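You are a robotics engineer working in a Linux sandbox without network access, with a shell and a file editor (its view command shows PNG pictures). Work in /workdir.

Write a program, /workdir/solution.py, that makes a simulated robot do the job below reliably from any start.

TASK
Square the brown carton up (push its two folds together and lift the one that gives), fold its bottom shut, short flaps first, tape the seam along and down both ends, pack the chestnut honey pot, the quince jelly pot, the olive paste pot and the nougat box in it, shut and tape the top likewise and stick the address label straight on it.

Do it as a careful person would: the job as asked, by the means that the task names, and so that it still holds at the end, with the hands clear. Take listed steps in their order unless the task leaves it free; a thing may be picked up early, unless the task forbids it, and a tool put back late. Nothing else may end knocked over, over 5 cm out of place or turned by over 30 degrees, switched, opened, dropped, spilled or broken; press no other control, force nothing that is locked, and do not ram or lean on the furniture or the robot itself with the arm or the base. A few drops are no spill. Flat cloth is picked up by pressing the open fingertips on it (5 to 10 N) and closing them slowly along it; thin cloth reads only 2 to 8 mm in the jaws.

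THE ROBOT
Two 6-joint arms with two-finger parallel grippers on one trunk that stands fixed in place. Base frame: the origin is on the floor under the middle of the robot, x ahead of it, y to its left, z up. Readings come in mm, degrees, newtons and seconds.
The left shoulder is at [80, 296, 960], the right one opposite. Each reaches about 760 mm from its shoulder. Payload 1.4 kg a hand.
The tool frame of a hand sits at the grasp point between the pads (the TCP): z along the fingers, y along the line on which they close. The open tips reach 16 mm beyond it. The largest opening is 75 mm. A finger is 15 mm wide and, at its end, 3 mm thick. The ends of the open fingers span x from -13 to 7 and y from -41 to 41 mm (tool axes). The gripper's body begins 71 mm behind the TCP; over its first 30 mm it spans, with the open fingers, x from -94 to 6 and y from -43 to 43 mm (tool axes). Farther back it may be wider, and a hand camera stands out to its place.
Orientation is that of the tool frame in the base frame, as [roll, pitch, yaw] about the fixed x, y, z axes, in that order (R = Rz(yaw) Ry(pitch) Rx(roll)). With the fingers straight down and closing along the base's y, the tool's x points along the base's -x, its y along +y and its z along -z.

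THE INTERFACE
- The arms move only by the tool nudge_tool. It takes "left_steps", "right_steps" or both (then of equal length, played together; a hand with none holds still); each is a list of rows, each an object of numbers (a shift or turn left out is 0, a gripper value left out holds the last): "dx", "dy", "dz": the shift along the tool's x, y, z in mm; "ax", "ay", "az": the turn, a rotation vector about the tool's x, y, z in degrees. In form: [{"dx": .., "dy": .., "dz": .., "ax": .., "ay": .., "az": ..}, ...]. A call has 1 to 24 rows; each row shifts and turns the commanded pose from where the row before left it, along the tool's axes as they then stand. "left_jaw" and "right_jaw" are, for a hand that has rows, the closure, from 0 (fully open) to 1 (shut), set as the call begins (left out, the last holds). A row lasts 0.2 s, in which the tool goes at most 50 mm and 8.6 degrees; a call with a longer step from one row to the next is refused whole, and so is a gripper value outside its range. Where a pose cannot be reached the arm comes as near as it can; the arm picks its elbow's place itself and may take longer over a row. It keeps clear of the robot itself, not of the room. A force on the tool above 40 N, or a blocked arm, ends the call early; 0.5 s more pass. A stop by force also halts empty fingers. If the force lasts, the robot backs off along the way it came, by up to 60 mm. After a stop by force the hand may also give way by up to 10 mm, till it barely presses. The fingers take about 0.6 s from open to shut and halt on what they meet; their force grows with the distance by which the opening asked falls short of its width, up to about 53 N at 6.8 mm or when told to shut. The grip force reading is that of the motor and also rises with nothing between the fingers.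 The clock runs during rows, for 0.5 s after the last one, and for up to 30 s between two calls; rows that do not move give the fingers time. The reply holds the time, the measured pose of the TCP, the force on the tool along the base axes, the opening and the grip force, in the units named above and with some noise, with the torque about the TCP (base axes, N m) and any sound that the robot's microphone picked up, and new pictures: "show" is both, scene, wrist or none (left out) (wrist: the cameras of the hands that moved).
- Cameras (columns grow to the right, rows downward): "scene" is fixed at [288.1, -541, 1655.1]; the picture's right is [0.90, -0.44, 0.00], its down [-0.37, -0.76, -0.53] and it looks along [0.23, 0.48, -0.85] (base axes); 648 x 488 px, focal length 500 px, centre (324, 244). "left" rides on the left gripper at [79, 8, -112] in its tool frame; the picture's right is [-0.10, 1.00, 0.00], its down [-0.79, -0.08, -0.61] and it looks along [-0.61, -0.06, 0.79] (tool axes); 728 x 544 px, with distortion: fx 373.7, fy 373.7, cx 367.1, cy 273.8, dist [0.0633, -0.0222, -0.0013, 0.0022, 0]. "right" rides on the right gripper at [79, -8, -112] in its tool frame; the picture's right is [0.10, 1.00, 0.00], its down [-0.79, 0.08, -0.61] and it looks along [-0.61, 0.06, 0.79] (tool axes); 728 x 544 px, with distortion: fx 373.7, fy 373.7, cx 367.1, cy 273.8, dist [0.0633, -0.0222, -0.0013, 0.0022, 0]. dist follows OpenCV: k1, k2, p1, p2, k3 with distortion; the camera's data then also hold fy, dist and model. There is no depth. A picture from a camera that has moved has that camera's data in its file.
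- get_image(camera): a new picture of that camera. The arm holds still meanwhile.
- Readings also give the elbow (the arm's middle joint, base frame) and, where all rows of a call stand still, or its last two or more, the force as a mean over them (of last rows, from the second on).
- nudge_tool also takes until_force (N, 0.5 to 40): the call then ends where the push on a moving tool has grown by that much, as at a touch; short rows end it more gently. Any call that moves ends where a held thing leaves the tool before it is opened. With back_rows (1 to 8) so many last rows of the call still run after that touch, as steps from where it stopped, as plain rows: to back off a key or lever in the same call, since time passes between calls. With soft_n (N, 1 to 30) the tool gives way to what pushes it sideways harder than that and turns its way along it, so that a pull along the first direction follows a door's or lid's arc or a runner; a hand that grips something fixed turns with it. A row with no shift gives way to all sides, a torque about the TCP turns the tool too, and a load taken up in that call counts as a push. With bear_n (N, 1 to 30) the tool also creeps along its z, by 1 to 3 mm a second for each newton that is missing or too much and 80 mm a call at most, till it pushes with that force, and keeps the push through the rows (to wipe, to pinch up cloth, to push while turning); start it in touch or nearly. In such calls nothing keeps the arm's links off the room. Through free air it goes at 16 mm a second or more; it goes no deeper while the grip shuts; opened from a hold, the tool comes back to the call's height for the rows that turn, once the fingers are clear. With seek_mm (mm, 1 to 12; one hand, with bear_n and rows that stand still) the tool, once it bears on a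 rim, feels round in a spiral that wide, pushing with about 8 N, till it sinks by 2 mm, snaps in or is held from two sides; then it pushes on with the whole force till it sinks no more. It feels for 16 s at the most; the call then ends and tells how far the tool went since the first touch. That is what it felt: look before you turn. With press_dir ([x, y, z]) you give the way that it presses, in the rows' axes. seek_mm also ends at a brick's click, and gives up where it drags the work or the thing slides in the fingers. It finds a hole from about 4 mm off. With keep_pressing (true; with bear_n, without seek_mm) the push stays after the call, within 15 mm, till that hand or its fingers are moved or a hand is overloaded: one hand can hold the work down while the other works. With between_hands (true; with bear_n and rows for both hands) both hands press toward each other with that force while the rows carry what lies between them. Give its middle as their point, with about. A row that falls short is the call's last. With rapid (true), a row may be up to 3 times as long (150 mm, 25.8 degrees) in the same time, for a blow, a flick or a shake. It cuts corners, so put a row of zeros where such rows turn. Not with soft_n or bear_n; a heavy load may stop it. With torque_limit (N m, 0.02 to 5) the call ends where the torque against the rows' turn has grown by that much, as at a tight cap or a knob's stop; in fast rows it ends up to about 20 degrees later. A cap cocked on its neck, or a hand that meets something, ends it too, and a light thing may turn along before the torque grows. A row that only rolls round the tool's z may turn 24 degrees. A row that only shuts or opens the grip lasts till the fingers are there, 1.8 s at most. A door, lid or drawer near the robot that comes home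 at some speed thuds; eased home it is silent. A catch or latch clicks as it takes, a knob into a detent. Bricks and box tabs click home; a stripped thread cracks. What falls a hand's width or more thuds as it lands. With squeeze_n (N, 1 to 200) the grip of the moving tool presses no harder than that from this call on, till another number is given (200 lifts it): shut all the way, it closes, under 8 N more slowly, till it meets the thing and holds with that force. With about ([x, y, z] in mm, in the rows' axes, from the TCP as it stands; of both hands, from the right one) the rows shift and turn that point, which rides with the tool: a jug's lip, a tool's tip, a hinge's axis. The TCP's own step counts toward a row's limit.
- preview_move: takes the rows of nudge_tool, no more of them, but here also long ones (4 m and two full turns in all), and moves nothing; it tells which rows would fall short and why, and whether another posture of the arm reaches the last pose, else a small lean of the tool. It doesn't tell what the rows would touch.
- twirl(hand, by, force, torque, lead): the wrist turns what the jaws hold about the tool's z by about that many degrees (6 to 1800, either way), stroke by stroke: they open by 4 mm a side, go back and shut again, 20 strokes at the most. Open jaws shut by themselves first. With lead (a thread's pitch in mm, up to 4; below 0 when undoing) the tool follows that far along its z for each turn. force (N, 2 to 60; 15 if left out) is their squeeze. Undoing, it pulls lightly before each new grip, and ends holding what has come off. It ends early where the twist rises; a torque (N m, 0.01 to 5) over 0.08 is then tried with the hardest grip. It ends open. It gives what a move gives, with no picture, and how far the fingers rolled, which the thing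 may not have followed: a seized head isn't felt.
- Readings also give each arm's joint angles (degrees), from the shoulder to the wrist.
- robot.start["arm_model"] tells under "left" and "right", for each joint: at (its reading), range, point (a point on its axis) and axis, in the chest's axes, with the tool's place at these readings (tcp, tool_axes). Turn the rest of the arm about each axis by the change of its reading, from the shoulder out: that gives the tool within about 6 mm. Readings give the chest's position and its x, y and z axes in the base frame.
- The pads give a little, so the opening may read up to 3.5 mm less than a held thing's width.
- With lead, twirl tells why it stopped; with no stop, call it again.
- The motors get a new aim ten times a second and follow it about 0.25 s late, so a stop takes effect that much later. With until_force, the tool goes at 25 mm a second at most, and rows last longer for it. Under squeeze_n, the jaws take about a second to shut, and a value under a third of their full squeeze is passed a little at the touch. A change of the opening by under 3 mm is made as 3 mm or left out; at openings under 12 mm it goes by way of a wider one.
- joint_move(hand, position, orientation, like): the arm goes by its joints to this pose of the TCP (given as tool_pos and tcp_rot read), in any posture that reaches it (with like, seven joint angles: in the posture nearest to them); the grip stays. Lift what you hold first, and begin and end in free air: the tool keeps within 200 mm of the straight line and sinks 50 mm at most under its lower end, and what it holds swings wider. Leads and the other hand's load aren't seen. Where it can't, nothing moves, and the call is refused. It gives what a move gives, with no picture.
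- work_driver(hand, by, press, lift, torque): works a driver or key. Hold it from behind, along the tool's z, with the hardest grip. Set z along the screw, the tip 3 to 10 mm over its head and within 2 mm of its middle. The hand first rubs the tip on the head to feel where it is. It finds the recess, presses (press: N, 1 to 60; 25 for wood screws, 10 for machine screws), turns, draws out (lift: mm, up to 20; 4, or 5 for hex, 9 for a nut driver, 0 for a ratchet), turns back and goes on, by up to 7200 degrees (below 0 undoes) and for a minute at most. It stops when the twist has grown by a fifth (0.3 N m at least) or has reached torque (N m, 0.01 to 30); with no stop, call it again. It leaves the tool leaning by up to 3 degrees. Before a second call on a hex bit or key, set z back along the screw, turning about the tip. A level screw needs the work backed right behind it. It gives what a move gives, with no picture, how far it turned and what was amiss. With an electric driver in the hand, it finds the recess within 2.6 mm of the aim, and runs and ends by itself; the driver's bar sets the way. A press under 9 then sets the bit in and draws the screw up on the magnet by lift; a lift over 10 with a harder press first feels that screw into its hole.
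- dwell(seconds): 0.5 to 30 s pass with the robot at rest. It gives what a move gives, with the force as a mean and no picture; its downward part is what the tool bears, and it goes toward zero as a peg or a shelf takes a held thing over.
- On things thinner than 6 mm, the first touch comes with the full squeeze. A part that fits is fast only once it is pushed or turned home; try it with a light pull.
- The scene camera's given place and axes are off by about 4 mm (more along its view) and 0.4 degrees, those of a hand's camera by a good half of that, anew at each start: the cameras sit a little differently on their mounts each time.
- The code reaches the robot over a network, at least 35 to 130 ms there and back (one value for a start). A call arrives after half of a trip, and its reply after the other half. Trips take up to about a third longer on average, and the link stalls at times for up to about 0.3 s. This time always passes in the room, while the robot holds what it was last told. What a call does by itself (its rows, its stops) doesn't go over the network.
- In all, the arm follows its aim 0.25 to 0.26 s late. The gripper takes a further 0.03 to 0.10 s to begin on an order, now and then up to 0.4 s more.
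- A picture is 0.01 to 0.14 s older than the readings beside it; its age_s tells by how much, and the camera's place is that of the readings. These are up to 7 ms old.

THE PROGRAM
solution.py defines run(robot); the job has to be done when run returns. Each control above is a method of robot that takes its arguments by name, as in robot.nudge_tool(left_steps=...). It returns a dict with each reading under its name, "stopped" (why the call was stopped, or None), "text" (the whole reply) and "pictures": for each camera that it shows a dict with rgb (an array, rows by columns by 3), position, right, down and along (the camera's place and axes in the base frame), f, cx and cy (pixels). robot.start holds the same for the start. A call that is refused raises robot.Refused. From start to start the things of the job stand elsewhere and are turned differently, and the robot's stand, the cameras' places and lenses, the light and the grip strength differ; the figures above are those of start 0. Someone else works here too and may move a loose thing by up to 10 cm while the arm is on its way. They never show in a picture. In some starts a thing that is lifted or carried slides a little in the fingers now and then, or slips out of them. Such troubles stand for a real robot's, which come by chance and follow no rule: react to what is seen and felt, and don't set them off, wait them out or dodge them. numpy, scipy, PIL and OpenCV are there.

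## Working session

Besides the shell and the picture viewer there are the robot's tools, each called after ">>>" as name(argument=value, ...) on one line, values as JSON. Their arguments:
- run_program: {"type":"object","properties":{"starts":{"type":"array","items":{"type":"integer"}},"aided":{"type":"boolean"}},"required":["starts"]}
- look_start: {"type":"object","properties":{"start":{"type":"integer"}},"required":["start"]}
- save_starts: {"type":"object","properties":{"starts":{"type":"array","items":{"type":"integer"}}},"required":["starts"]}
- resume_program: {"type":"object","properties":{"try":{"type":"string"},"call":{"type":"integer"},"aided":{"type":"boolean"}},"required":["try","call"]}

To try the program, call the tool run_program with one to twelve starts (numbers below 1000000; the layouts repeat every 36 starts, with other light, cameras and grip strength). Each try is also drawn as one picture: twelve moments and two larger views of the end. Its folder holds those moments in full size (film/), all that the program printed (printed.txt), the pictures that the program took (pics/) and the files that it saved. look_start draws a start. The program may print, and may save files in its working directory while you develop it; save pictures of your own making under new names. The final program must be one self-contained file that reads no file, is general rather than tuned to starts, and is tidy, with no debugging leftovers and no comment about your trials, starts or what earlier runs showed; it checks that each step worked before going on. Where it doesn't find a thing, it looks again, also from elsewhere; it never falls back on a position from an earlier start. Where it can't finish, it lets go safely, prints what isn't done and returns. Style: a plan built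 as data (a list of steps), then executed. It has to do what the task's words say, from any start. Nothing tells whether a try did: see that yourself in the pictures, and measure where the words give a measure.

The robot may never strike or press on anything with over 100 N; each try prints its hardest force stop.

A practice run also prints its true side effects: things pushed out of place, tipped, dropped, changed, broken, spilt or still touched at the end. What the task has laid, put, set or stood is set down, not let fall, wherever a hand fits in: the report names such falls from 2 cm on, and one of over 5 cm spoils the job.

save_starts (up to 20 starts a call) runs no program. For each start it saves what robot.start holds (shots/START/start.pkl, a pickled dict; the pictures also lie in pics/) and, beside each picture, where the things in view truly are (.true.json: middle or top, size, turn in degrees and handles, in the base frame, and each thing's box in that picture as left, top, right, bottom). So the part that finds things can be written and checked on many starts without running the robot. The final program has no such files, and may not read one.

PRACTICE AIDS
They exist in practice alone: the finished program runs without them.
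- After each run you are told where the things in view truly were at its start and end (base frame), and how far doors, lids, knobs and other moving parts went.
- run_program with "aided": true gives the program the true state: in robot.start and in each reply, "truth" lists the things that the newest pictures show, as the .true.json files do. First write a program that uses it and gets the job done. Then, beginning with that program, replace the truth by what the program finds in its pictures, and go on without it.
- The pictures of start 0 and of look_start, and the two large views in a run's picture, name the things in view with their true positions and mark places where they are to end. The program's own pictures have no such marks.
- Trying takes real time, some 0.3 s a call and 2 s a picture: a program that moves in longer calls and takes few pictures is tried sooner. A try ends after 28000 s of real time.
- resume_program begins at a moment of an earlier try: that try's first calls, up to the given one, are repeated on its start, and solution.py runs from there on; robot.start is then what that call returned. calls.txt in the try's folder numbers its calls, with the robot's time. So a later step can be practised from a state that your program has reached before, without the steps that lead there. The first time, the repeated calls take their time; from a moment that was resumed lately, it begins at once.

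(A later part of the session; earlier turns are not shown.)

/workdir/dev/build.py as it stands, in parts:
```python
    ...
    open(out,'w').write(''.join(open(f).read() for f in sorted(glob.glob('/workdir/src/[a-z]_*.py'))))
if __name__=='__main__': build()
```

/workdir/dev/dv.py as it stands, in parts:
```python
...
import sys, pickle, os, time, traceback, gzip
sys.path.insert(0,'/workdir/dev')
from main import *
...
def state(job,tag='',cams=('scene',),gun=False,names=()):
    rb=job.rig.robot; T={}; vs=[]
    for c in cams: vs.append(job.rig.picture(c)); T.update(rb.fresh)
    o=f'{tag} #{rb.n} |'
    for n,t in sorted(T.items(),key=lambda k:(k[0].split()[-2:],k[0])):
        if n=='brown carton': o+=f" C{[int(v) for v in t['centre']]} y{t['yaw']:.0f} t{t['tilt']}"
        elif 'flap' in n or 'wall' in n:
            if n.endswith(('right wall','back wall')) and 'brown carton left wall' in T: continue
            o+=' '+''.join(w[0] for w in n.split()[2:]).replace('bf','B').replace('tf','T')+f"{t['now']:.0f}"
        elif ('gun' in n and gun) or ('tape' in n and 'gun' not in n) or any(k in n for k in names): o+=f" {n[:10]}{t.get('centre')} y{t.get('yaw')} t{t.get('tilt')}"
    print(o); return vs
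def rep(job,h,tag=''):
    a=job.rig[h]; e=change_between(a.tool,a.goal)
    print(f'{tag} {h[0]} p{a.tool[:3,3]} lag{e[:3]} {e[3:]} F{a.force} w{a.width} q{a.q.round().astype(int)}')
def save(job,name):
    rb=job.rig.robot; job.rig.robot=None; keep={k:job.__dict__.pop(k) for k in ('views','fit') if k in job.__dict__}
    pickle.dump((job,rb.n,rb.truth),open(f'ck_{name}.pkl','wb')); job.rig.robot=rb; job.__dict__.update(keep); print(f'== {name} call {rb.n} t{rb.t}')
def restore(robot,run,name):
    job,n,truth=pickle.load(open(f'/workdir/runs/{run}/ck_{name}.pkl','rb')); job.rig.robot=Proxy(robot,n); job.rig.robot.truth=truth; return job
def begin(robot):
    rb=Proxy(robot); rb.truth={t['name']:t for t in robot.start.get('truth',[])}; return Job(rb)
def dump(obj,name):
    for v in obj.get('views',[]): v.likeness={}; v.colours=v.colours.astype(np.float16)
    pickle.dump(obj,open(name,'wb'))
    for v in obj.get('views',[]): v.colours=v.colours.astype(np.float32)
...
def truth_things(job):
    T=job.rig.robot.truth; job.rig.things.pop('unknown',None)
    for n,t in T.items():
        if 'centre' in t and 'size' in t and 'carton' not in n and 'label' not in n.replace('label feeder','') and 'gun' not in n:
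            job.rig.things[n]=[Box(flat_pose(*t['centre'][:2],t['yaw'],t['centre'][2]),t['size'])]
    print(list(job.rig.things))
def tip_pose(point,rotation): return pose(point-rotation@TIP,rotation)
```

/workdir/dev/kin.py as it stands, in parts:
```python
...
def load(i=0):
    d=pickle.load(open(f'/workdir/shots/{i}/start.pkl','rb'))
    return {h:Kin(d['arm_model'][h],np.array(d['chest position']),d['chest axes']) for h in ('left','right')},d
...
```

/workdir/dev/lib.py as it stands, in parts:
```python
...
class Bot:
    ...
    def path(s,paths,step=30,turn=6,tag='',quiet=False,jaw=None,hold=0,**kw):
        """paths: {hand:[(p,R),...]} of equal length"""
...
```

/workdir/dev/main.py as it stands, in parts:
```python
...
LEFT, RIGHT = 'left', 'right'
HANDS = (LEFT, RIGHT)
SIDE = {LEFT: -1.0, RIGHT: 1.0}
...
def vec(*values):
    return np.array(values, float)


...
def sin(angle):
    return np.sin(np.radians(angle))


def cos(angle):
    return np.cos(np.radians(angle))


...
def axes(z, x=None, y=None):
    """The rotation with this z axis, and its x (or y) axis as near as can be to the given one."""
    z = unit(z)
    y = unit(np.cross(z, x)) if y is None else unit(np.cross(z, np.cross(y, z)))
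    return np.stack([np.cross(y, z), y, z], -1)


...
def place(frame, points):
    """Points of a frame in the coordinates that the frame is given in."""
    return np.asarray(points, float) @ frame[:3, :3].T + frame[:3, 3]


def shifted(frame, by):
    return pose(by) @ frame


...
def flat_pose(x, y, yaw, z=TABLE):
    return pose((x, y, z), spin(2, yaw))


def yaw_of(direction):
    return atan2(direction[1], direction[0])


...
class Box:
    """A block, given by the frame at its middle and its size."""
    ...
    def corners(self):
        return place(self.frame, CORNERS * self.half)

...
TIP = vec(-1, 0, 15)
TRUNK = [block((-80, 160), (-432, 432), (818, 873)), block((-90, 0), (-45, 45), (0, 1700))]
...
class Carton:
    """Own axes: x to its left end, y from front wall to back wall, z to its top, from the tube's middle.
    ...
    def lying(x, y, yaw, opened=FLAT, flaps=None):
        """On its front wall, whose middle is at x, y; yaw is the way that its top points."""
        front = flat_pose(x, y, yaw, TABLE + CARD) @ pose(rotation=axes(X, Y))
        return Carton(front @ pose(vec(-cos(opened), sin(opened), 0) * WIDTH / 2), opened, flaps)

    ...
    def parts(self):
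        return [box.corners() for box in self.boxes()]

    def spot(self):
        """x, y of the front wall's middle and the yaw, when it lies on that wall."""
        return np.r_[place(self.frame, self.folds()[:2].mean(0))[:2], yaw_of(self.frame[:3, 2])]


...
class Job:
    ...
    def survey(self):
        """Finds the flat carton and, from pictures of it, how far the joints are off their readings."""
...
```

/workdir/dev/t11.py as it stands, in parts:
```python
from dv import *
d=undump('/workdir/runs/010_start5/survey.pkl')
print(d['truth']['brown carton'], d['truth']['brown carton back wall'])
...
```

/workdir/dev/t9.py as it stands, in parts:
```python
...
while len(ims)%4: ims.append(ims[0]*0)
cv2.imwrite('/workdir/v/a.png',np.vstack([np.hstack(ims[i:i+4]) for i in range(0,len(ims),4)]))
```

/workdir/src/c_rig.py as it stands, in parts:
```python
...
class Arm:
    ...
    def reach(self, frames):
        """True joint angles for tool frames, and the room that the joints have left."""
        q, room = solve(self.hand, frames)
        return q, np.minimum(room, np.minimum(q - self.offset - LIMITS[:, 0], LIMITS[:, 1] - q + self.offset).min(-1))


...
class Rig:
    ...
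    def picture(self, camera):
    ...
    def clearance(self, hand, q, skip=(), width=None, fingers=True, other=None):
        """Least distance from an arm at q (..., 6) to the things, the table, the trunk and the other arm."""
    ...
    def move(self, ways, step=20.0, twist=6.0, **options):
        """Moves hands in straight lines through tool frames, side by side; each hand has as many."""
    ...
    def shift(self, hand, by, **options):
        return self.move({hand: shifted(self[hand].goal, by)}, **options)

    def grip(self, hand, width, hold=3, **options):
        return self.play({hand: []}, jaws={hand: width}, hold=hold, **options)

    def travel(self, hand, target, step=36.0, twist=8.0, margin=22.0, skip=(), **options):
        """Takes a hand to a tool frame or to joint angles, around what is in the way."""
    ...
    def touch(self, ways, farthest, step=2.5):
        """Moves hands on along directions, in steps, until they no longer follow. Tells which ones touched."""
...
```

View /workdir/runs/012_start5/film.png

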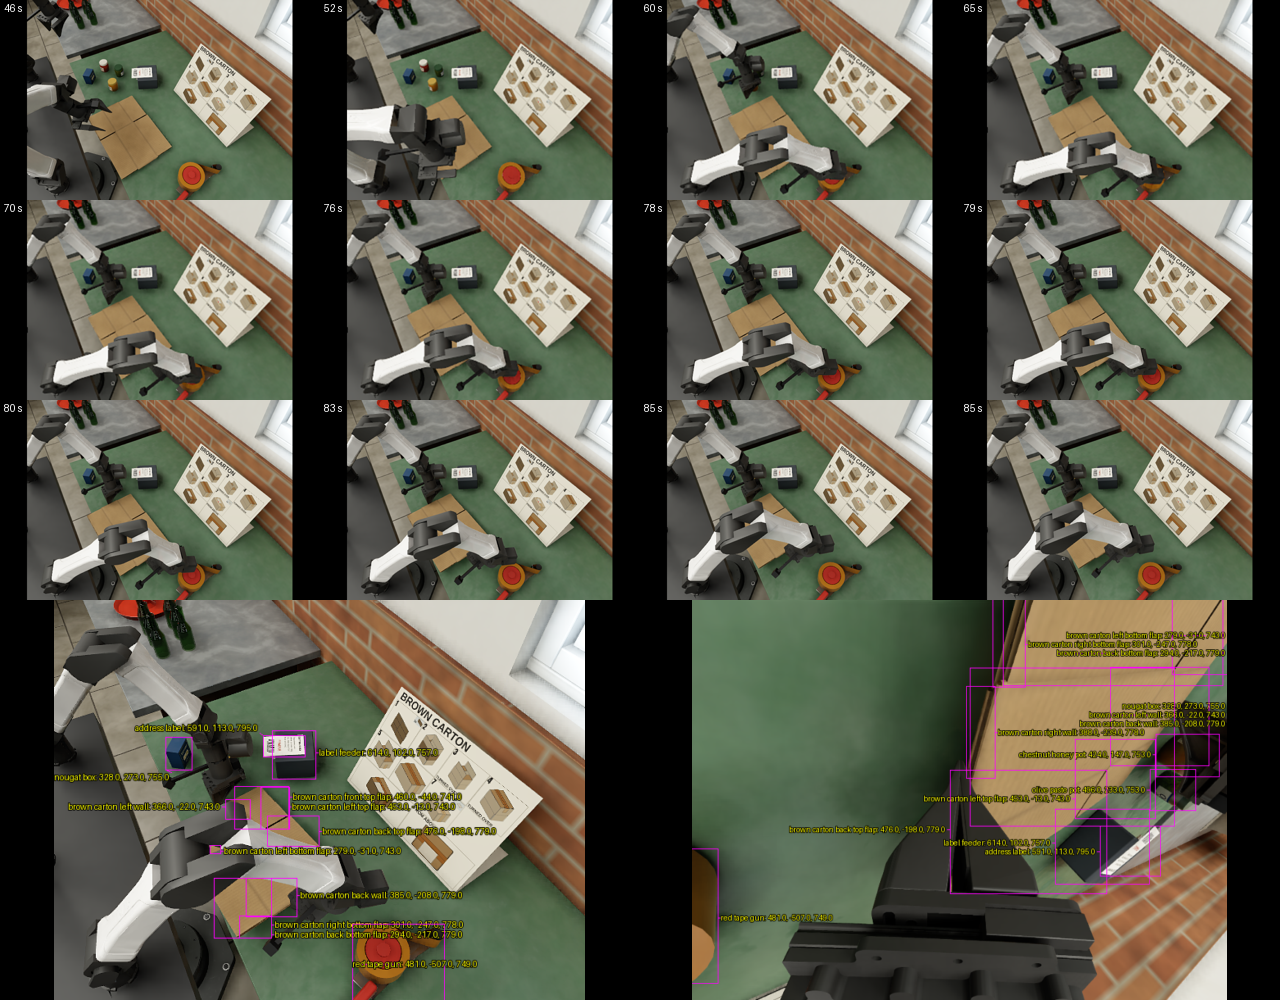

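```bash
cd /workdir && cat > solution.py <<'E'
import sys; sys.path.insert(0,'/workdir/dev')
from dv import *
def run(robot):
    job=restore(robot,'012_start5','down'); rig=job.rig
    x,y,yaw=job.carton.spot(); F=flat_pose(x,y,yaw); top,u=F[:3,0],F[:3,1]; o=F[:3,3]
    rig.move({LEFT:shifted(rig[LEFT].goal,Z*2),RIGHT:shifted(rig[RIGHT].tool,Z*2)},hold=1)
    rig.shift(RIGHT,u*44,step=6,hold=1)
    for k in range(7):
        s=rig.shift(RIGHT,u*8,step=4,hold=2); rep(job,LEFT); rep(job,RIGHT); state(job,k)
        if s or rig.robot.truth['brown carton left wall']['now']>15: break
    rig.picture(LEFT); rig.picture(RIGHT)
E
```

```text
(no output)
```

>>> resume_program(try="012_start5", call=39, aided=true)

```text
start 5: the program ran to its end; ended at 77 s after 12 calls; force stops 1, the hardest at 42 N; side effects: pacco is still touched; pacco right is still touched; picture: runs/013_start5/film.png
truly, at the start (base frame, mm): brown carton middle [368.0, -72.0, 722.0], turned -85.0 degrees; chestnut honey pot middle [424.0, 147.0, 753.0], turned -100.0 degrees; brown carton inside top [324.0, -76.0, 803.0], turned -85.0 degrees; quince jelly pot middle [435.0, 317.0, 753.0], turned -91.0 degrees; olive paste pot middle [496.0, 233.0, 753.0], turned 62.0 degrees; nougat box middle [328.0, 273.0, 755.0], turned -130.0 degrees; address label middle [591.0, 113.0, 795.0], turned -116.0 degrees; brown carton left bottom flap middle [279.0, -49.0, 728.0], turned to 0.0 degrees (shut 90.0, open 0.0); brown carton front bottom flap middle [277.0, -79.0, 722.0], turned to 0.0 degrees (shut 90.0, open 0.0); brown carton left wall middle [366.0, -42.0, 728.0], turned to 2.0 degrees (shut 90.0, open 0.0); brown carton left top flap middle [453.0, -35.0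, 728.0], turned to 0.0 degrees (shut 90.0, open 0.0); brown carton back bottom flap middle [290.0, -239.0, 731.0], turned to 0.0 degrees (shut 90.0, open 0.0); brown carton front top flap middle [459.0, -65.0, 722.0], turned to 0.0 degrees (shut 90.0, open 0.0); brown carton back wall middle [381.0, -232.0, 731.0], turned to 178.0 degrees (shut 90.0, open 0.0); brown carton right bottom flap middle [296.0, -269.0, 725.0], turned to -0.0 degrees (shut 90.0, open 0.0); brown carton right wall middle [383.0, -262.0, 725.0], turned to 2.0 degrees (shut 90.0, open 0.0)
truly, at the end (base frame, mm): brown carton middle [367.0, -49.0, 722.0], turned -85.0 degrees; chestnut honey pot middle [424.0, 147.0, 753.0], turned -100.0 degrees; brown carton inside top [322.0, -52.0, 803.0], turned -85.0 degrees; olive paste pot middle [496.0, 233.0, 753.0], turned 62.0 degrees; nougat box middle [328.0, 273.0, 755.0], turned -130.0 degrees; address label middle [591.0, 113.0, 795.0], turned -116.0 degrees; brown carton left wall middle [364.0, -19.0, 728.0], turned to 2.0 degrees (shut 90.0, open 0.0); brown carton right wall middle [382.0, -238.0, 725.0], turned to 2.0 degrees (shut 90.0, open 0.0); brown carton left bottom flap middle [277.0, -25.0, 728.0], turned to 0.0 degrees (shut 90.0, open 0.0); brown carton back wall middle [379.0, -208.0, 731.0], turned to 178.0 degrees (shut 90.0, open 0.0); brown carton left top flap middle [452.0, -12.0, 728.0], turned to 0.0 degrees (shut 90.0, open 0.0); brown carton right bottom flap middle [295.0, -245.0, 725.0], turned to -0.0 degrees (shut 90.0, open 0.0); brown carton right top flap middle [469.0, -231.0, 725.0], turned to -0.0 degrees (shut 90.0, open 0.0); brown carton front bottom flap middle [276.0, -56.0, 722.0], turned to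 -0.0 degrees (shut 90.0, open 0.0); brown carton front top flap middle [458.0, -41.0, 722.0], turned to 0.0 degrees (shut 90.0, open 0.0); brown carton back bottom flap middle [288.0, -215.0, 731.0], turned to 0.0 degrees (shut 90.0, open 0.0)
truly, parts that move: brown carton left bottom flap turns from 90 (shut) to 0 (open) degrees: 0 at the start, 0 to 0 on the way, 0 at the end; brown carton front bottom flap turns from 90 (shut) to 0 (open) degrees: 0 at the start, 0 to 0 on the way, -0 at the end; brown carton left wall turns from 90 (shut) to 0 (open) degrees: 2 at the start, 2 to 2 on the way, 2 at the end; brown carton left top flap turns from 90 (shut) to 0 (open) degrees: 0 at the start, 0 to 0 on the way, 0 at the end; brown carton back bottom flap turns from 90 (shut) to 0 (open) degrees: 0 at the start, 0 to 0 on the way, 0 at the end; brown carton front top flap turns from 90 (shut) to 0 (open) degrees: 0 at the start, 0 to 0 on the way, 0 at the end; brown carton back wall turns from 90 (shut) to 0 (open) degrees: 178 at the start, 178 to 178 on the way, 178 at the end; brown carton right bottom flap turns from 90 (shut) to 0 (open) degrees: -0 at the start, -0 to -0 on the way, -0 at the end
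 l p[348.7  49.9 734. ] lag[-0.9 -2.6 -4.3] [-0.2  0.   0.3] F[1.1 2.3 7.2] w0.0 q[ 33  45 104  25  80  36]
 r p[ 362.7 -338.2  727.5] lag[ 4.5 18.6  1. ] [ 4.1 -0.  -1.8] F[  1.1 -18.8  12.5] w0.0 q[-22  57  94  52  54 -33]
0 #43 | bB0 fB0 lB0 rB-0 lw2 bT0 fT0 lT0
 l p[348.7  50.  734. ] lag[-0.9 -2.7 -4.3] [-0.3 -0.   0.3] F[0.4 3.3 8.1] w0.0 q[ 33  45 104  25  81  36]
 r p[ 361.3 -335.8  727.2] lag[ 5.4 24.2  1.3] [ 5.7 -0.3 -2.4] F[  1.4 -24.1  16.8] w0.0 q[-21  56  95  51  55 -32]
1 #45 | bB0 fB0 lB0 rB-0 lw2 bT0 fT0 lT0
 l p[348.6  50.3 734. ] lag[-0.8 -2.9 -4.3] [-0.3 -0.1  0.3] F[1.1 3.  6.9] w0.0 q[ 33  45 104  25  80  36]
 r p[ 361.2 -334.4  726.8] lag[ 5.1 30.7  1.8] [ 7.4 -0.2 -2.8] F[  2.5 -28.6  22.4] w0.0 q[-20  55  96  49  57 -31]
2 #47 | bB0 fB0 lB0 rB-0 lw2 bT0 fT0 lT0
  STOP#48 stopped in row 3 (right hand): the force on the tool passed its limit at 42 N (the readings are from after the
 l p[348.   57.4 734.6] lag[ -0.2 -10.   -4.9] [-1.9 -0.3  0.3] F[2.6 4.7 8.6] w0.0 q[ 33  44 104  26  82  36]
 r p[ 363.  -333.5  729.1] lag[0. 0. 0.] [0. 0. 0.] F[-1.  -0.6  6. ] w0.0 q[-20  54  97  48  57 -30]
3 #49 | bB0 fB-0 lB0 rB-0 lw2 bT0 fT0 lT0
```

```bash
cd /workdir && cat > solution.py <<'E'
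import sys; sys.path.insert(0,'/workdir/dev')
from dv import *
def run(robot):
    job=restore(robot,'012_start5','half'); rig=job.rig
    x,y,yaw=job.carton.spot(); F=flat_pose(x,y,yaw); top,u=F[:3,0],F[:3,1]; o=F[:3,3]
    rig.picture(LEFT)
    for k in range(7):
        s=rig.shift(RIGHT,u*7-Z*4,step=4,hold=2); rep(job,LEFT); rep(job,RIGHT); state(job,k)
        if s or rig.robot.truth['brown carton left wall']['now']>15: break
    rig.picture(LEFT); rig.picture(RIGHT)
E
```

```text
(no output)
```

>>> resume_program(try="012_start5", call=60, aided=true)

```text
start 5: the program ran to its end; ended at 98 s after 17 calls; force stops 0; side effects: pacco right is still touched; pacco left is still touched; picture: runs/014_start5/film.png
truly, at the start (base frame, mm): brown carton middle [368.0, -72.0, 722.0], turned -85.0 degrees; chestnut honey pot middle [424.0, 147.0, 753.0], turned -100.0 degrees; brown carton inside top [324.0, -76.0, 803.0], turned -85.0 degrees; quince jelly pot middle [435.0, 317.0, 753.0], turned -91.0 degrees; olive paste pot middle [496.0, 233.0, 753.0], turned 62.0 degrees; nougat box middle [328.0, 273.0, 755.0], turned -130.0 degrees; address label middle [591.0, 113.0, 795.0], turned -116.0 degrees; brown carton left bottom flap middle [279.0, -49.0, 728.0], turned to 0.0 degrees (shut 90.0, open 0.0); brown carton front bottom flap middle [277.0, -79.0, 722.0], turned to 0.0 degrees (shut 90.0, open 0.0); brown carton left wall middle [366.0, -42.0, 728.0], turned to 2.0 degrees (shut 90.0, open 0.0); brown carton left top flap middle [453.0, -35.0, 728.0], turned to 0.0 degrees (shut 90.0, open 0.0); brown carton back bottom flap middle [290.0, -239.0, 731.0], turned to 0.0 degrees (shut 90.0, open 0.0); brown carton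 front top flap middle [459.0, -65.0, 722.0], turned to 0.0 degrees (shut 90.0, open 0.0); brown carton back wall middle [381.0, -232.0, 731.0], turned to 178.0 degrees (shut 90.0, open 0.0); brown carton right bottom flap middle [296.0, -269.0, 725.0], turned to -0.0 degrees (shut 90.0, open 0.0); brown carton right wall middle [383.0, -262.0, 725.0], turned to 2.0 degrees (shut 90.0, open 0.0)
truly, at the end (base frame, mm): brown carton middle [365.0, -21.0, 731.0], turned -82.0 degrees; chestnut honey pot middle [424.0, 147.0, 753.0], turned -100.0 degrees; olive paste pot middle [496.0, 233.0, 753.0], turned 62.0 degrees; nougat box middle [328.0, 273.0, 755.0], turned -130.0 degrees; address label middle [591.0, 113.0, 795.0], turned -116.0 degrees; brown carton left wall middle [361.0, 9.0, 736.0], turned to 2.3 degrees (shut 90.0, open 0.0); brown carton right wall middle [390.0, -208.0, 752.0], turned to 2.3 degrees (shut 90.0, open 0.0); brown carton back wall middle [386.0, -178.0, 756.0], turned to 177.7 degrees (shut 90.0, open 0.0); brown carton left bottom flap middle [274.0, -2.0, 736.0], turned to 0.0 degrees (shut 90.0, open 0.0); brown carton left top flap middle [448.0, 21.0, 736.0], turned to 0.0 degrees (shut 90.0, open 0.0); brown carton right bottom flap middle [303.0, -220.0, 752.0], turned to -0.0 degrees (shut 90.0, open 0.0); brown carton front bottom flap middle [275.0, -33.0, 731.0], turned to -0.0 degrees (shut 90.0, open 0.0); brown carton front top flap middle [456.0, -9.0, 731.0], turned to -0.0 degrees (shut 90.0, open 0.0); brown carton back bottom flap middle [295.0, -190.0, 756.0], turned to 0.0 degrees (shut 90.0, open 0.0); brown carton back top flap middle [476.0, -166.0, 756.0], turned to 0.0 degrees (shut 90.0, open 0.0); red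 tape gun middle [481.0, -507.0, 749.0], turned 15.0 degrees
truly, parts that move: brown carton left bottom flap turns from 90 (shut) to 0 (open) degrees: 0 at the start, 0 to 0 on the way, 0 at the end; brown carton front bottom flap turns from 90 (shut) to 0 (open) degrees: 0 at the start, 0 to 0 on the way, -0 at the end; brown carton left wall turns from 90 (shut) to 0 (open) degrees: 2 at the start, 2 to 2.3 on the way, 2.3 at the end; brown carton left top flap turns from 90 (shut) to 0 (open) degrees: 0 at the start, 0 to 0 on the way, 0 at the end; brown carton back bottom flap turns from 90 (shut) to 0 (open) degrees: 0 at the start, 0 to 0 on the way, 0 at the end; brown carton front top flap turns from 90 (shut) to 0 (open) degrees: 0 at the start, 0 to 0 on the way, -0 at the end; brown carton back wall turns from 90 (shut) to 0 (open) degrees: 178 at the start, 177.7 to 178 on the way, 177.7 at the end; brown carton right bottom flap turns from 90 (shut) to 0 (open) degrees: -0 at the start, -0 to -0 on the way, -0 at the end
 l p[347.6  55.2 734.1] lag[ 0.2 -7.8 -4.5] [-1.6 -0.4 -0.2] F[ 1.7  6.8 13.4] w0.0 q[ 33  45 104  26  81  37]
 r p[ 373.9 -321.5  793.6] lag[-12.5  49.1  28.1] [14.4  6.  -5.3] F[  3.7 -24.7   3.1] w0.0 q[-15  39 103  49  61 -28]
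0 #63 | bB0 fB-0 lB0 rB-0 C[369, -50, 740] y-84 t10 lw2 bT0 fT-0 lT0
 l p[346.9  59.  733.9] lag[  0.9 -11.6  -4.2] [-2.5 -0.6 -0.2] F[ 2.4  8.4 15.1] w0.0 q[ 33  45 104  26  82  36]
 r p[ 374.9 -317.5  788.7] lag[-13.9  52.1  28.9] [15.4  6.3 -5.3] F[  4.4 -25.5   2.4] w0.0 q[-14  38 104  46  62 -27]
1 #65 | bB0 fB-0 lB0 rB-0 C[369, -46, 739] y-84 t9 lw2 bT0 fT-0 lT0
 l p[345.9  63.1 734. ] lag[  1.8 -15.7  -4.3] [-3.7 -0.6 -0.2] F[ 1.9 10.  16.9] w0.0 q[ 33  44 104  27  83  36]
 r p[ 375.  -313.3  783.3] lag[-14.5  54.9  30.3] [16.4  6.5 -5.6] F[  4.  -25.5   1.6] w0.0 q[-13  38 105  44  63 -26]
2 #67 | bB0 fB-0 lB0 rB-0 C[368, -41, 737] y-84 t8 lw2 bT0 fT-0 lT0
 l p[345.3  67.8 733.9] lag[  2.5 -20.4  -4.2] [-4.9 -0.8 -0. ] F[ 1.9 10.7 17.6] w0.0 q[ 32  44 104  28  84  36]
 r p[ 376.  -308.2  778.9] lag[-15.8  56.8  30.8] [16.9  6.7 -5.4] F[  4.4 -26.7   2.1] w0.0 q[-12  38 106  42  63 -25]
3 #69 | bB0 fB-0 lB0 rB-0 C[368, -36, 736] y-83 t7 lw2 bT0 fT-0 lT0
 l p[343.7  72.8 733.7] lag[  4.1 -25.5  -4. ] [-6.1 -0.9  0.2] F[ 1.7 11.4 19.4] w0.0 q[ 32  44 104  29  85  35]
 r p[ 376.4 -303.   774. ] lag[-16.6  58.6  31.7] [17.6  7.  -5.4] F[  4.3 -27.2   2.5] w0.0 q[-11  38 107  40  63 -23]
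4 #71 | bB0 fB-0 lB0 rB-0 C[367, -31, 734] y-83 t6 lw2 bT0 fT-0 lT0
 l p[342.2  77.5 733.5] lag[  5.6 -30.2  -3.8] [-7.4 -1.1  0.5] F[ 2.7 12.7 20.7] w0.0 q[ 32  44 104  30  86  35]
 r p[ 376.6 -297.8  768.9] lag[-17.2  60.4  32.7] [18.2  7.3 -5.3] F[  4.5 -28.3   0.8] w0.0 q[-10  39 108  38  64 -22]
5 #73 | bB0 fB-0 lB0 rB-0 C[366, -26, 733] y-83 t6 lw2 bT0 fT-0 lT0
 l p[340.6  82.  733.7] lag[  7.2 -34.6  -4. ] [-8.6 -1.3  0.7] F[ 1.8 13.5 22. ] w0.0 q[ 32  44 104  31  87  35]
 r p[ 377.3 -292.6  764.9] lag[-18.4  62.1  32.8] [19.   7.5 -5.1] F[  4.  -27.5   2.4] w0.0 q[ -9  39 109  36  64 -21]
6 #75 | bB0 fB-0 lB0 rB-0 C[365, -21, 731] y-82 t5 lw2 bT0 fT-0 lT0
```

```bash
cd /workdir && cat > solution.py <<'E'
import sys; sys.path.insert(0,'/workdir/dev')
from dv import *
def run(robot):
    job=restore(robot,'012_start5','half'); rig=job.rig
    x,y,yaw=job.carton.spot(); F=flat_pose(x,y,yaw); top,u=F[:3,0],F[:3,1]; o=F[:3,3]
    for k in range(9):
        s=rig.move({RIGHT:shifted(rig[RIGHT].goal,u*5),LEFT:shifted(rig[LEFT].goal,-u*6+Z*0.5)},step=3,hold=6); rep(job,LEFT); rep(job,RIGHT); rig.picture('scene'); print(rig.robot.truth['brown carton left wall']['now'])
        if s or rig.robot.truth['brown carton left wall']['now']>15: break
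    state(job,'end',cams=('left','right'))
E
```

```text
(no output)
```

>>> resume_program(try="012_start5", call=60, aided=true)

```text
start 5: the program ran to its end; ended at 109 s after 20 calls; force stops 0; side effects: pacco right is still touched; pacco left is still touched; picture: runs/015_start5/film.png
truly, at the start (base frame, mm): brown carton middle [368.0, -72.0, 722.0], turned -85.0 degrees; chestnut honey pot middle [424.0, 147.0, 753.0], turned -100.0 degrees; brown carton inside top [324.0, -76.0, 803.0], turned -85.0 degrees; quince jelly pot middle [435.0, 317.0, 753.0], turned -91.0 degrees; olive paste pot middle [496.0, 233.0, 753.0], turned 62.0 degrees; nougat box middle [328.0, 273.0, 755.0], turned -130.0 degrees; address label middle [591.0, 113.0, 795.0], turned -116.0 degrees; brown carton left bottom flap middle [279.0, -49.0, 728.0], turned to 0.0 degrees (shut 90.0, open 0.0); brown carton front bottom flap middle [277.0, -79.0, 722.0], turned to 0.0 degrees (shut 90.0, open 0.0); brown carton left wall middle [366.0, -42.0, 728.0], turned to 2.0 degrees (shut 90.0, open 0.0); brown carton left top flap middle [453.0, -35.0, 728.0], turned to 0.0 degrees (shut 90.0, open 0.0); brown carton back bottom flap middle [290.0, -239.0, 731.0], turned to 0.0 degrees (shut 90.0, open 0.0); brown carton front top flap middle [459.0, -65.0, 722.0], turned to 0.0 degrees (shut 90.0, open 0.0); brown carton back wall middle [381.0, -232.0, 731.0], turned to 178.0 degrees (shut 90.0, open 0.0); brown carton right bottom flap middle [296.0, -269.0, 725.0], turned to -0.0 degrees (shut 90.0, open 0.0); brown carton right wall middle [383.0, -262.0, 725.0], turned to 2.0 degrees (shut 90.0, open 0.0)
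truly, at the end (base frame, mm): brown carton middle [356.0, -20.0, 741.0], turned -80.0 degrees; chestnut honey pot middle [424.0, 147.0, 753.0], turned -100.0 degrees; quince jelly pot middle [435.0, 317.0, 753.0], turned -91.0 degrees; olive paste pot middle [496.0, 233.0, 753.0], turned 62.0 degrees; nougat box middle [328.0, 273.0, 755.0], turned -130.0 degrees; address label middle [591.0, 113.0, 795.0], turned -116.0 degrees; brown carton left wall middle [351.0, 10.0, 742.0], turned to 2.1 degrees (shut 90.0, open 0.0); brown carton right wall middle [388.0, -204.0, 776.0], turned to 2.1 degrees (shut 90.0, open 0.0); brown carton back wall middle [382.0, -174.0, 777.0], turned to 177.9 degrees (shut 90.0, open 0.0); brown carton left bottom flap middle [265.0, -4.0, 742.0], turned to 0.0 degrees (shut 90.0, open 0.0); brown carton left top flap middle [437.0, 25.0, 742.0], turned to 0.0 degrees (shut 90.0, open 0.0); brown carton right bottom flap middle [301.0, -219.0, 776.0], turned to -0.0 degrees (shut 90.0, open 0.0); brown carton front top flap middle [446.0, -5.0, 741.0], turned to -0.0 degrees (shut 90.0, open 0.0); brown carton back bottom flap middle [292.0, -189.0, 777.0], turned to 0.0 degrees (shut 90.0, open 0.0); brown carton back top flap middle [472.0, -158.0, 777.0], turned to 0.0 degrees (shut 90.0, open 0.0); red tape gun middle [481.0, -507.0, 749.0], turned 15.0 degrees
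truly, parts that move: brown carton left bottom flap turns from 90 (shut) to 0 (open) degrees: 0 at the start, 0 to 0 on the way, 0 at the end; brown carton front bottom flap turns from 90 (shut) to 0 (open) degrees: 0 at the start, 0 to 0 on the way, -0 at the end; brown carton left wall turns from 90 (shut) to 0 (open) degrees: 2 at the start, 2 to 2.1 on the way, 2.1 at the end; brown carton left top flap turns from 90 (shut) to 0 (open) degrees: 0 at the start, 0 to 0 on the way, 0 at the end; brown carton back bottom flap turns from 90 (shut) to 0 (open) degrees: 0 at the start, 0 to 0 on the way, 0 at the end; brown carton front top flap turns from 90 (shut) to 0 (open) degrees: 0 at the start, 0 to 0 on the way, -0 at the end; brown carton back wall turns from 90 (shut) to 0 (open) degrees: 178 at the start, 177.9 to 178 on the way, 177.9 at the end; brown carton right bottom flap turns from 90 (shut) to 0 (open) degrees: -0 at the start, -0 to -0 on the way, -0 at the end
 l p[346.8  58.9 734. ] lag[  1.3 -17.5  -3.8] [-3.9 -0.6  0.2] F[ 0.1 10.3 14. ] w0.0 q[ 33  45 103  28  83  36]
 r p[ 372.1 -317.1  799.9] lag[-10.6  42.8  25.7] [12.9  5.3 -4.8] F[  3.  -21.3   1.4] w0.0 q[-15  38 102  50  60 -28]
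2.1
 l p[345.6  61.3 734.1] lag[  2.9 -25.9  -3.4] [-6.  -0.7  0.4] F[-0.2 12.5 15.2] w0.0 q[ 34  45 102  30  85  37]
 r p[ 371.6 -313.2  800.1] lag[-10.5  43.8  25.6] [13.3  5.  -4.8] F[  4.  -22.    1.7] w0.0 q[-15  38 103  50  60 -27]
2.1
 l p[344.1  64.  734. ] lag[  4.7 -34.6  -2.8] [-8.4 -0.8  0.9] F[ 0.1 15.5 18.5] w0.0 q[ 34  46 100  32  87  37]
 r p[ 370.3 -309.3  800.4] lag[-9.4 44.9 25.2] [13.4  5.  -4.8] F[  4.5 -23.3   2.3] w0.0 q[-14  37 104  49  60 -26]
2.1
 l p[342.6  65.8 733.9] lag[  6.5 -42.4  -2.2] [-10.7  -0.9   1.4] F[ 1.2 17.7 17.8] w0.0 q[35 46 99 34 89 37]
 r p[ 370.8 -306.5  798. ] lag[-10.2  47.1  27.6] [14.4  5.2 -5. ] F[  5.  -23.9   2.2] w0.0 q[-13  37 104  48  61 -25]
2.1
 l p[340.9  67.6 734.4] lag[  8.6 -50.2  -2.3] [-12.4  -1.    1.8] F[ 0.3 19.2 16.9] w0.0 q[35 47 98 36 90 37]
 r p[ 371.4 -303.4  798.4] lag[-11.1  49.   27.2] [14.6  5.2 -4.9] F[  3.5 -23.5   3.9] w0.0 q[-13  37 105  47  61 -24]
2.1
 l p[338.2  70.4 734.3] lag[ 11.6 -58.9  -1.6] [-14.7  -1.5   2.5] F[ 0.1 20.7 17. ] w0.0 q[36 48 97 38 92 37]
 r p[ 373.8 -299.2  796.8] lag[-13.7  49.8  28.8] [14.9  5.9 -4.8] F[  4.8 -26.1   1.9] w0.0 q[-12  36 105  46  61 -24]
2.1
 l p[336.4  71.6 734.7] lag[ 13.8 -66.2  -1.5] [-16.5  -1.8   3. ] F[-0.6 22.4 16.7] w0.0 q[37 48 96 40 93 37]
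 r p[ 374.9 -296.2  796.3] lag[-15.2  51.8  29.3] [15.7  6.4 -4.8] F[  5.6 -28.    3. ] w0.0 q[-11  36 106  44  62 -23]
2.1
 l p[332.4  74.2 735.2] lag[ 18.1 -74.7  -1.5] [-18.6  -2.6   3.5] F[-1.2 24.8 13.4] w0.0 q[37 49 95 42 94 37]
 r p[ 377.1 -291.6  795.6] lag[-17.6  52.2  30. ] [15.9  6.8 -4.6] F[  4.7 -27.3   2.4] w0.0 q[-10  36 106  43  62 -22]
2.1
 l p[328.5  76.6 736. ] lag[ 22.4 -83.2  -1.9] [-20.7  -3.7   4.1] F[-4.2 27.1 10. ] w0.0 q[38 50 93 45 95 38]
 r p[ 378.4 -287.8  795.4] lag[-19.3  53.4  30.3] [16.4  7.6 -4.6] F[  4.9 -27.4   2.4] w0.0 q[-10  35 107  42  62 -21]
2.1
end #80 | bB0 lB0 rB-0 C[356, -20, 741] y-80 t10 lw2 bT0 fT-0 lT0
```

```bash
cd /workdir && cat > dev/layouts.py <<'E'
from dv import *
import json,glob
def layout(s):
    T={}
    for f in glob.glob(f'/workdir/shots/{s}/pics/*.true.json'):
        for t in json.load(open(f))['things']: T[t['name']]=t
    return T
def carton_spot(T):
    if 'brown carton' in T: c=T['brown carton']; return vec(c['centre'][0],c['centre'][1],c['yaw']+90)
    for n,off in (('brown carton back wall',160),('brown carton right wall',190),('brown carton left wall',-30)):
        if n in T:
            w=T[n]; top=-np.array(w['axis']); yaw=yaw_of(top); return np.r_[np.array(w['centre'][:2])+off*vec(-sin(yaw),cos(yaw)),yaw]
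if __name__=='__main__':
    ims=[];S=0.26
    for s in range(36):
        T=layout(s); im=np.full((int(720*S),int(1250*S),3),255,np.uint8)
        px=lambda p:np.stack([(480-np.asarray(p)[...,1])*S,(840-np.asarray(p)[...,0])*S],-1).astype(np.int32)
        def poly(c,col): cv2.fillConvexPoly(im,cv2.convexHull(px(c)),col)
        for x in (200,400,600): cv2.line(im,tuple(px([x,480]).tolist()),tuple(px([x,-800]).tolist()),(220,220,220))
        for y in (300,0,-300): cv2.line(im,tuple(px([0,y]).tolist()),tuple(px([900,y]).tolist()),(220,220,220))
        poly(TRUNK[0].corners(),(90,90,90))
        sp=carton_spot(T)
        if sp is not None:
            for p in Carton.lying(*sp).parts(): poly(p,(90,160,210))
        for n,t in T.items():
            if 'size' in t and 'centre' in t and 'carton' not in n:
                col=(0,0,220) if 'gun' in n else (0,160,0) if 'pot' in n else (220,60,0) if 'noug' in n else (40,40,40) if 'feeder' in n else (200,200,200) if 'address' in n else (200,0,200)
                if 'pot' in n: cv2.circle(im,tuple(px(t['centre']).tolist()),int(26*S+.5),col,-1)
                else: poly(Box(flat_pose(*t['centre'][:2],t['yaw']),t['size']).corners(),col)
        cv2.putText(im,str(s),(3,15),0,.55,(0,0,0)); cv2.rectangle(im,(0,0),im.shape[1::-1],(0,0,0)); ims.append(im)
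    cv2.imwrite('/workdir/v/a.png',np.vstack([np.hstack(ims[i:i+6]) for i in range(0,36,6)]))
E
cd dev && python3 layouts.py
```

```text
(no output)
```

View /workdir/v/a.png

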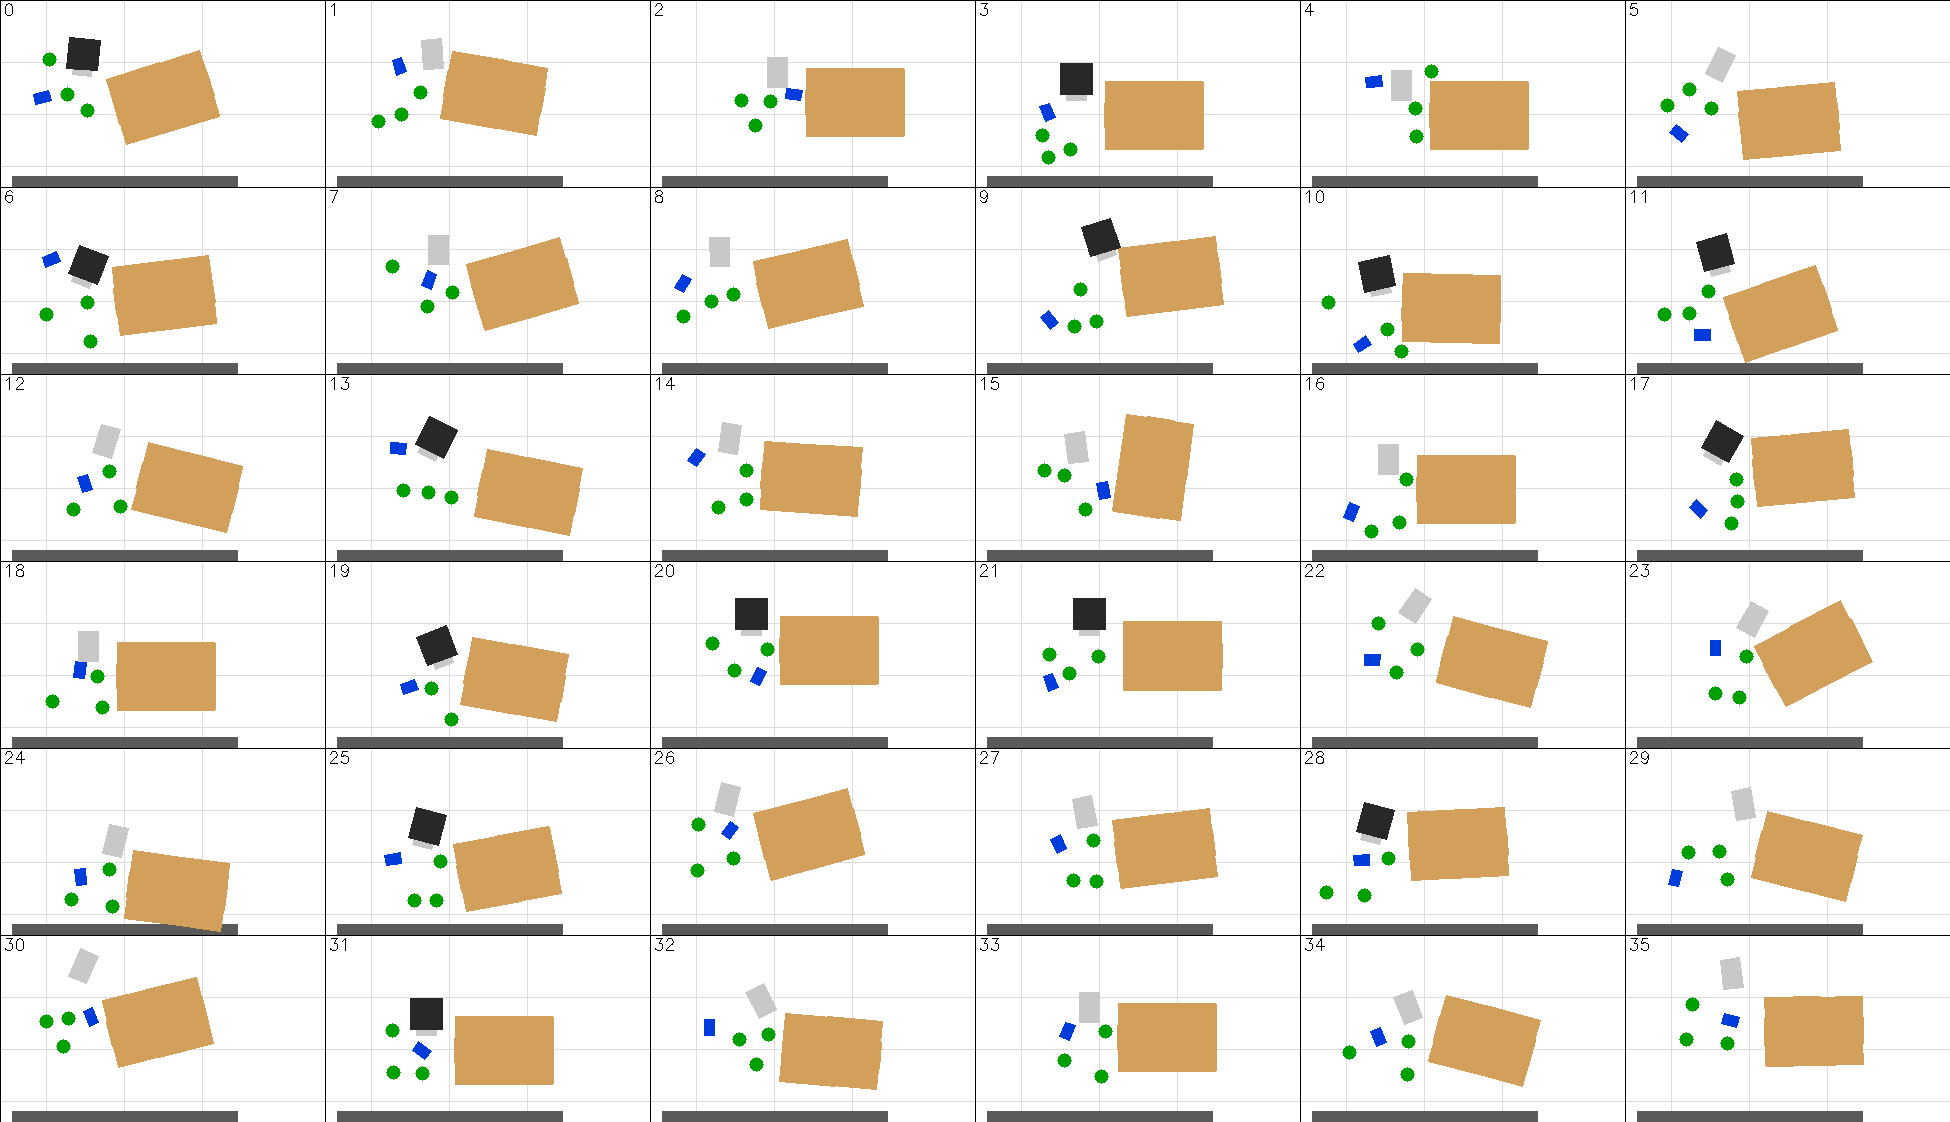

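```bash
cd /workdir && cat > solution.py <<'E'
import sys; sys.path.insert(0,'/workdir/dev')
from dv import *
def run(robot):
    job=begin(robot); rig=job.rig; job.survey(); print(job.carton.spot(),job.fit.extra,rig.robot.truth['brown carton']); save(job,'survey')
    dump(dict(views=job.views,truth=job.rig.robot.truth,spot=job.carton.spot()),'survey.pkl')
    truth_things(job)
    x,y,yaw=job.carton.spot(); F=flat_pose(x,y,yaw); top,u=F[:3,0],F[:3,1]; o=F[:3,3]
    def lean(h,t): return axes(-Z*cos(t)+u*SIDE[h]*sin(t),-top)
    L0=tip_pose(o+u*122,lean(LEFT,35)); R0=tip_pose(o-u*282,lean(RIGHT,35))
    for h,T in ((LEFT,L0),(RIGHT,R0)):
        rig.grip(h,0,hold=1); print(rig[h].reach(T),rig.clearance(h,rig[h].reach(T)[0],skip=('table','carton')))
        rig.travel(h,shifted(T,Z*50))
    rig.move({LEFT:shifted(L0,Z*8),RIGHT:shifted(R0,Z*8)},hold=1)
    print(rig.touch({LEFT:-Z,RIGHT:-Z},35)); rep(job,LEFT); rep(job,RIGHT)
    job.z0={h:place(rig[h].tool,TIP)[2] for h in HANDS}; print(job.z0)
    state(job,'down',cams=('left','right'),gun=True)
    save(job,'down')
E
```

```text
(no output)
```

>>> run_program(starts=[3], aided=true)

```text
start 3: the program ran to its end; ended at 71 s after 39 calls; force stops 1, the hardest at 45 N; side effects: pk label feed is still touched; pk gun is still touched; picture: runs/016_start3/film.png
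truly, at the start (base frame, mm): brown carton middle [395.0, -130.0, 722.0], turned -90.0 degrees; chestnut honey pot middle [265.0, 113.0, 753.0], turned 59.0 degrees; brown carton inside top [350.0, -130.0, 803.0], turned -90.0 degrees; quince jelly pot middle [318.0, 222.0, 753.0], turned 138.0 degrees; olive paste pot middle [236.0, 199.0, 753.0], turned -99.0 degrees; nougat box middle [408.0, 201.0, 755.0], turned 21.0 degrees; address label middle [510.0, 90.0, 795.0], turned -90.0 degrees; brown carton left bottom flap middle [308.0, -100.0, 728.0], turned to 0.0 degrees (shut 90.0, open 0.0); brown carton front bottom flap middle [304.0, -130.0, 722.0], turned to 0.0 degrees (shut 90.0, open 0.0); brown carton left wall middle [395.0, -100.0, 728.0], turned to 2.0 degrees (shut 90.0, open 0.0); brown carton back bottom flap middle [304.0, -290.0, 731.0], turned to 0.0 degrees (shut 90.0, open 0.0); brown carton left top flap middle [482.0, -100.0, 728.0], turned to 0.0 degrees (shut 90.0, open 0.0); brown carton front top flap middle [486.0, -130.0, 722.0], turned to 0.0 degrees (shut 90.0, open 0.0); brown carton back wall middle [395.0, -290.0, 731.0], turned to 178.0 degrees (shut 90.0, open 0.0); label feeder middle [536.0, 90.0, 757.0], turned -90.0 degrees; brown carton back top flap middle [486.0, -290.0, 731.0], turned to 0.0 degrees (shut 90.0, open 0.0)
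truly, at the end (base frame, mm): brown carton middle [395.0, -130.0, 722.0], turned -90.0 degrees; chestnut honey pot middle [265.0, 113.0, 753.0], turned 59.0 degrees; brown carton inside top [350.0, -130.0, 803.0], turned -90.0 degrees; quince jelly pot middle [318.0, 222.0, 753.0], turned 138.0 degrees; olive paste pot middle [236.0, 199.0, 753.0], turned -99.0 degrees; nougat box middle [408.0, 201.0, 755.0], turned 21.0 degrees; address label middle [510.0, 90.0, 795.0], turned -90.0 degrees; brown carton right wall middle [395.0, -320.0, 725.0], turned to 2.0 degrees (shut 90.0, open 0.0); brown carton left wall middle [395.0, -100.0, 728.0], turned to 2.0 degrees (shut 90.0, open 0.0); red tape gun middle [419.0, -516.0, 751.0], turned 10.0 degrees; brown carton back wall middle [395.0, -290.0, 731.0], turned to 178.0 degrees (shut 90.0, open 0.0); brown carton right bottom flap middle [308.0, -320.0, 725.0], turned to -0.0 degrees (shut 90.0, open 0.0); brown carton left bottom flap middle [308.0, -100.0, 728.0], turned to 0.0 degrees (shut 90.0, open 0.0); brown carton left top flap middle [482.0, -100.0, 728.0], turned to 0.0 degrees (shut 90.0, open 0.0); brown carton back bottom flap middle [304.0, -290.0, 731.0], turned to 0.0 degrees (shut 90.0, open 0.0); brown carton back top flap middle [486.0, -290.0, 731.0], turned to 0.0 degrees (shut 90.0, open 0.0)
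truly, parts that move: brown carton left bottom flap turns from 90 (shut) to 0 (open) degrees: 0 at the start, 0 to 0 on the way, 0 at the end; brown carton front bottom flap turns from 90 (shut) to 0 (open) degrees: 0 at the start, 0 to 0 on the way, 0 at the end; brown carton left wall turns from 90 (shut) to 0 (open) degrees: 2 at the start, 2 to 2 on the way, 2 at the end; brown carton back bottom flap turns from 90 (shut) to 0 (open) degrees: 0 at the start, 0 to 0 on the way, 0 at the end; brown carton left top flap turns from 90 (shut) to 0 (open) degrees: 0 at the start, 0 to 0 on the way, 0 at the end; brown carton front top flap turns from 90 (shut) to 0 (open) degrees: 0 at the start, 0 to 0 on the way, 0 at the end; brown carton back wall turns from 90 (shut) to 0 (open) degrees: 178 at the start, 178 to 178 on the way, 178 at the end; brown carton back top flap turns from 90 (shut) to 0 (open) degrees: 0 at the start, 0 to 0 on the way, 0 at the end
[ 390.3 -133.6   -0.7] [ 0.5  1.1 -0.6  0.1  0.5 -0.  -1.6  0.1  0.5  0.9 -1.1  3.5  0.   0.3 -0.1  0.1  0.1 -0.1] {'name': 'brown carton', 'centre': [395.0, -130.0, 722.0], 'size': [220.0, 101.0, 4.0], 'yaw': -90.0, 'tilt': 0, 'foot_top_z': [720.0, 723.0]}
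== survey call 29 t56.9
['carton', 'chestnut honey pot', 'quince jelly pot', 'olive paste pot', 'nougat box', 'label feeder']
(array([29. , 52.8, 96.7, 12.1, 59.7, 33.3]), np.float64(57.2004104709219)) -9.659900538252941
(array([-30.8,  61. ,  79.1,  59.3,  60.3, -35.4]), np.float64(28.706574912278597)) 113.80525489651427
  STOP#34 stopped in row 4 (left hand): the force on the tool passed its limit at 45 N (the readings are from after the 
['right', 'left']
 l p[387.6  -5.5 760.7] lag[ 0.5  0.1 -6.1] [ 0.1 -0.4  0.1] F[-9.7  6.7 20. ] w0.0 q[29 49 96 17 58 33]
 r p[ 382.3 -416.4  752.4] lag[-0.3  0.2 -5. ] [-0.1  0.1  0.1] F[0.  0.3 2.7] w0.0 q[-31  59  79  63  59 -35]
{'left': np.float64(748.5798141680045), 'right': np.float64(740.3934947067567)}
down #39 | bB0 fB0 lB0 rB-0 C[395, -130, 722] y-90 t0 lw2 red tape g[419.0, -516.0, 751.0] y10.0 t5 bT0 fT0 lT0
== down call 39 t70.8
```

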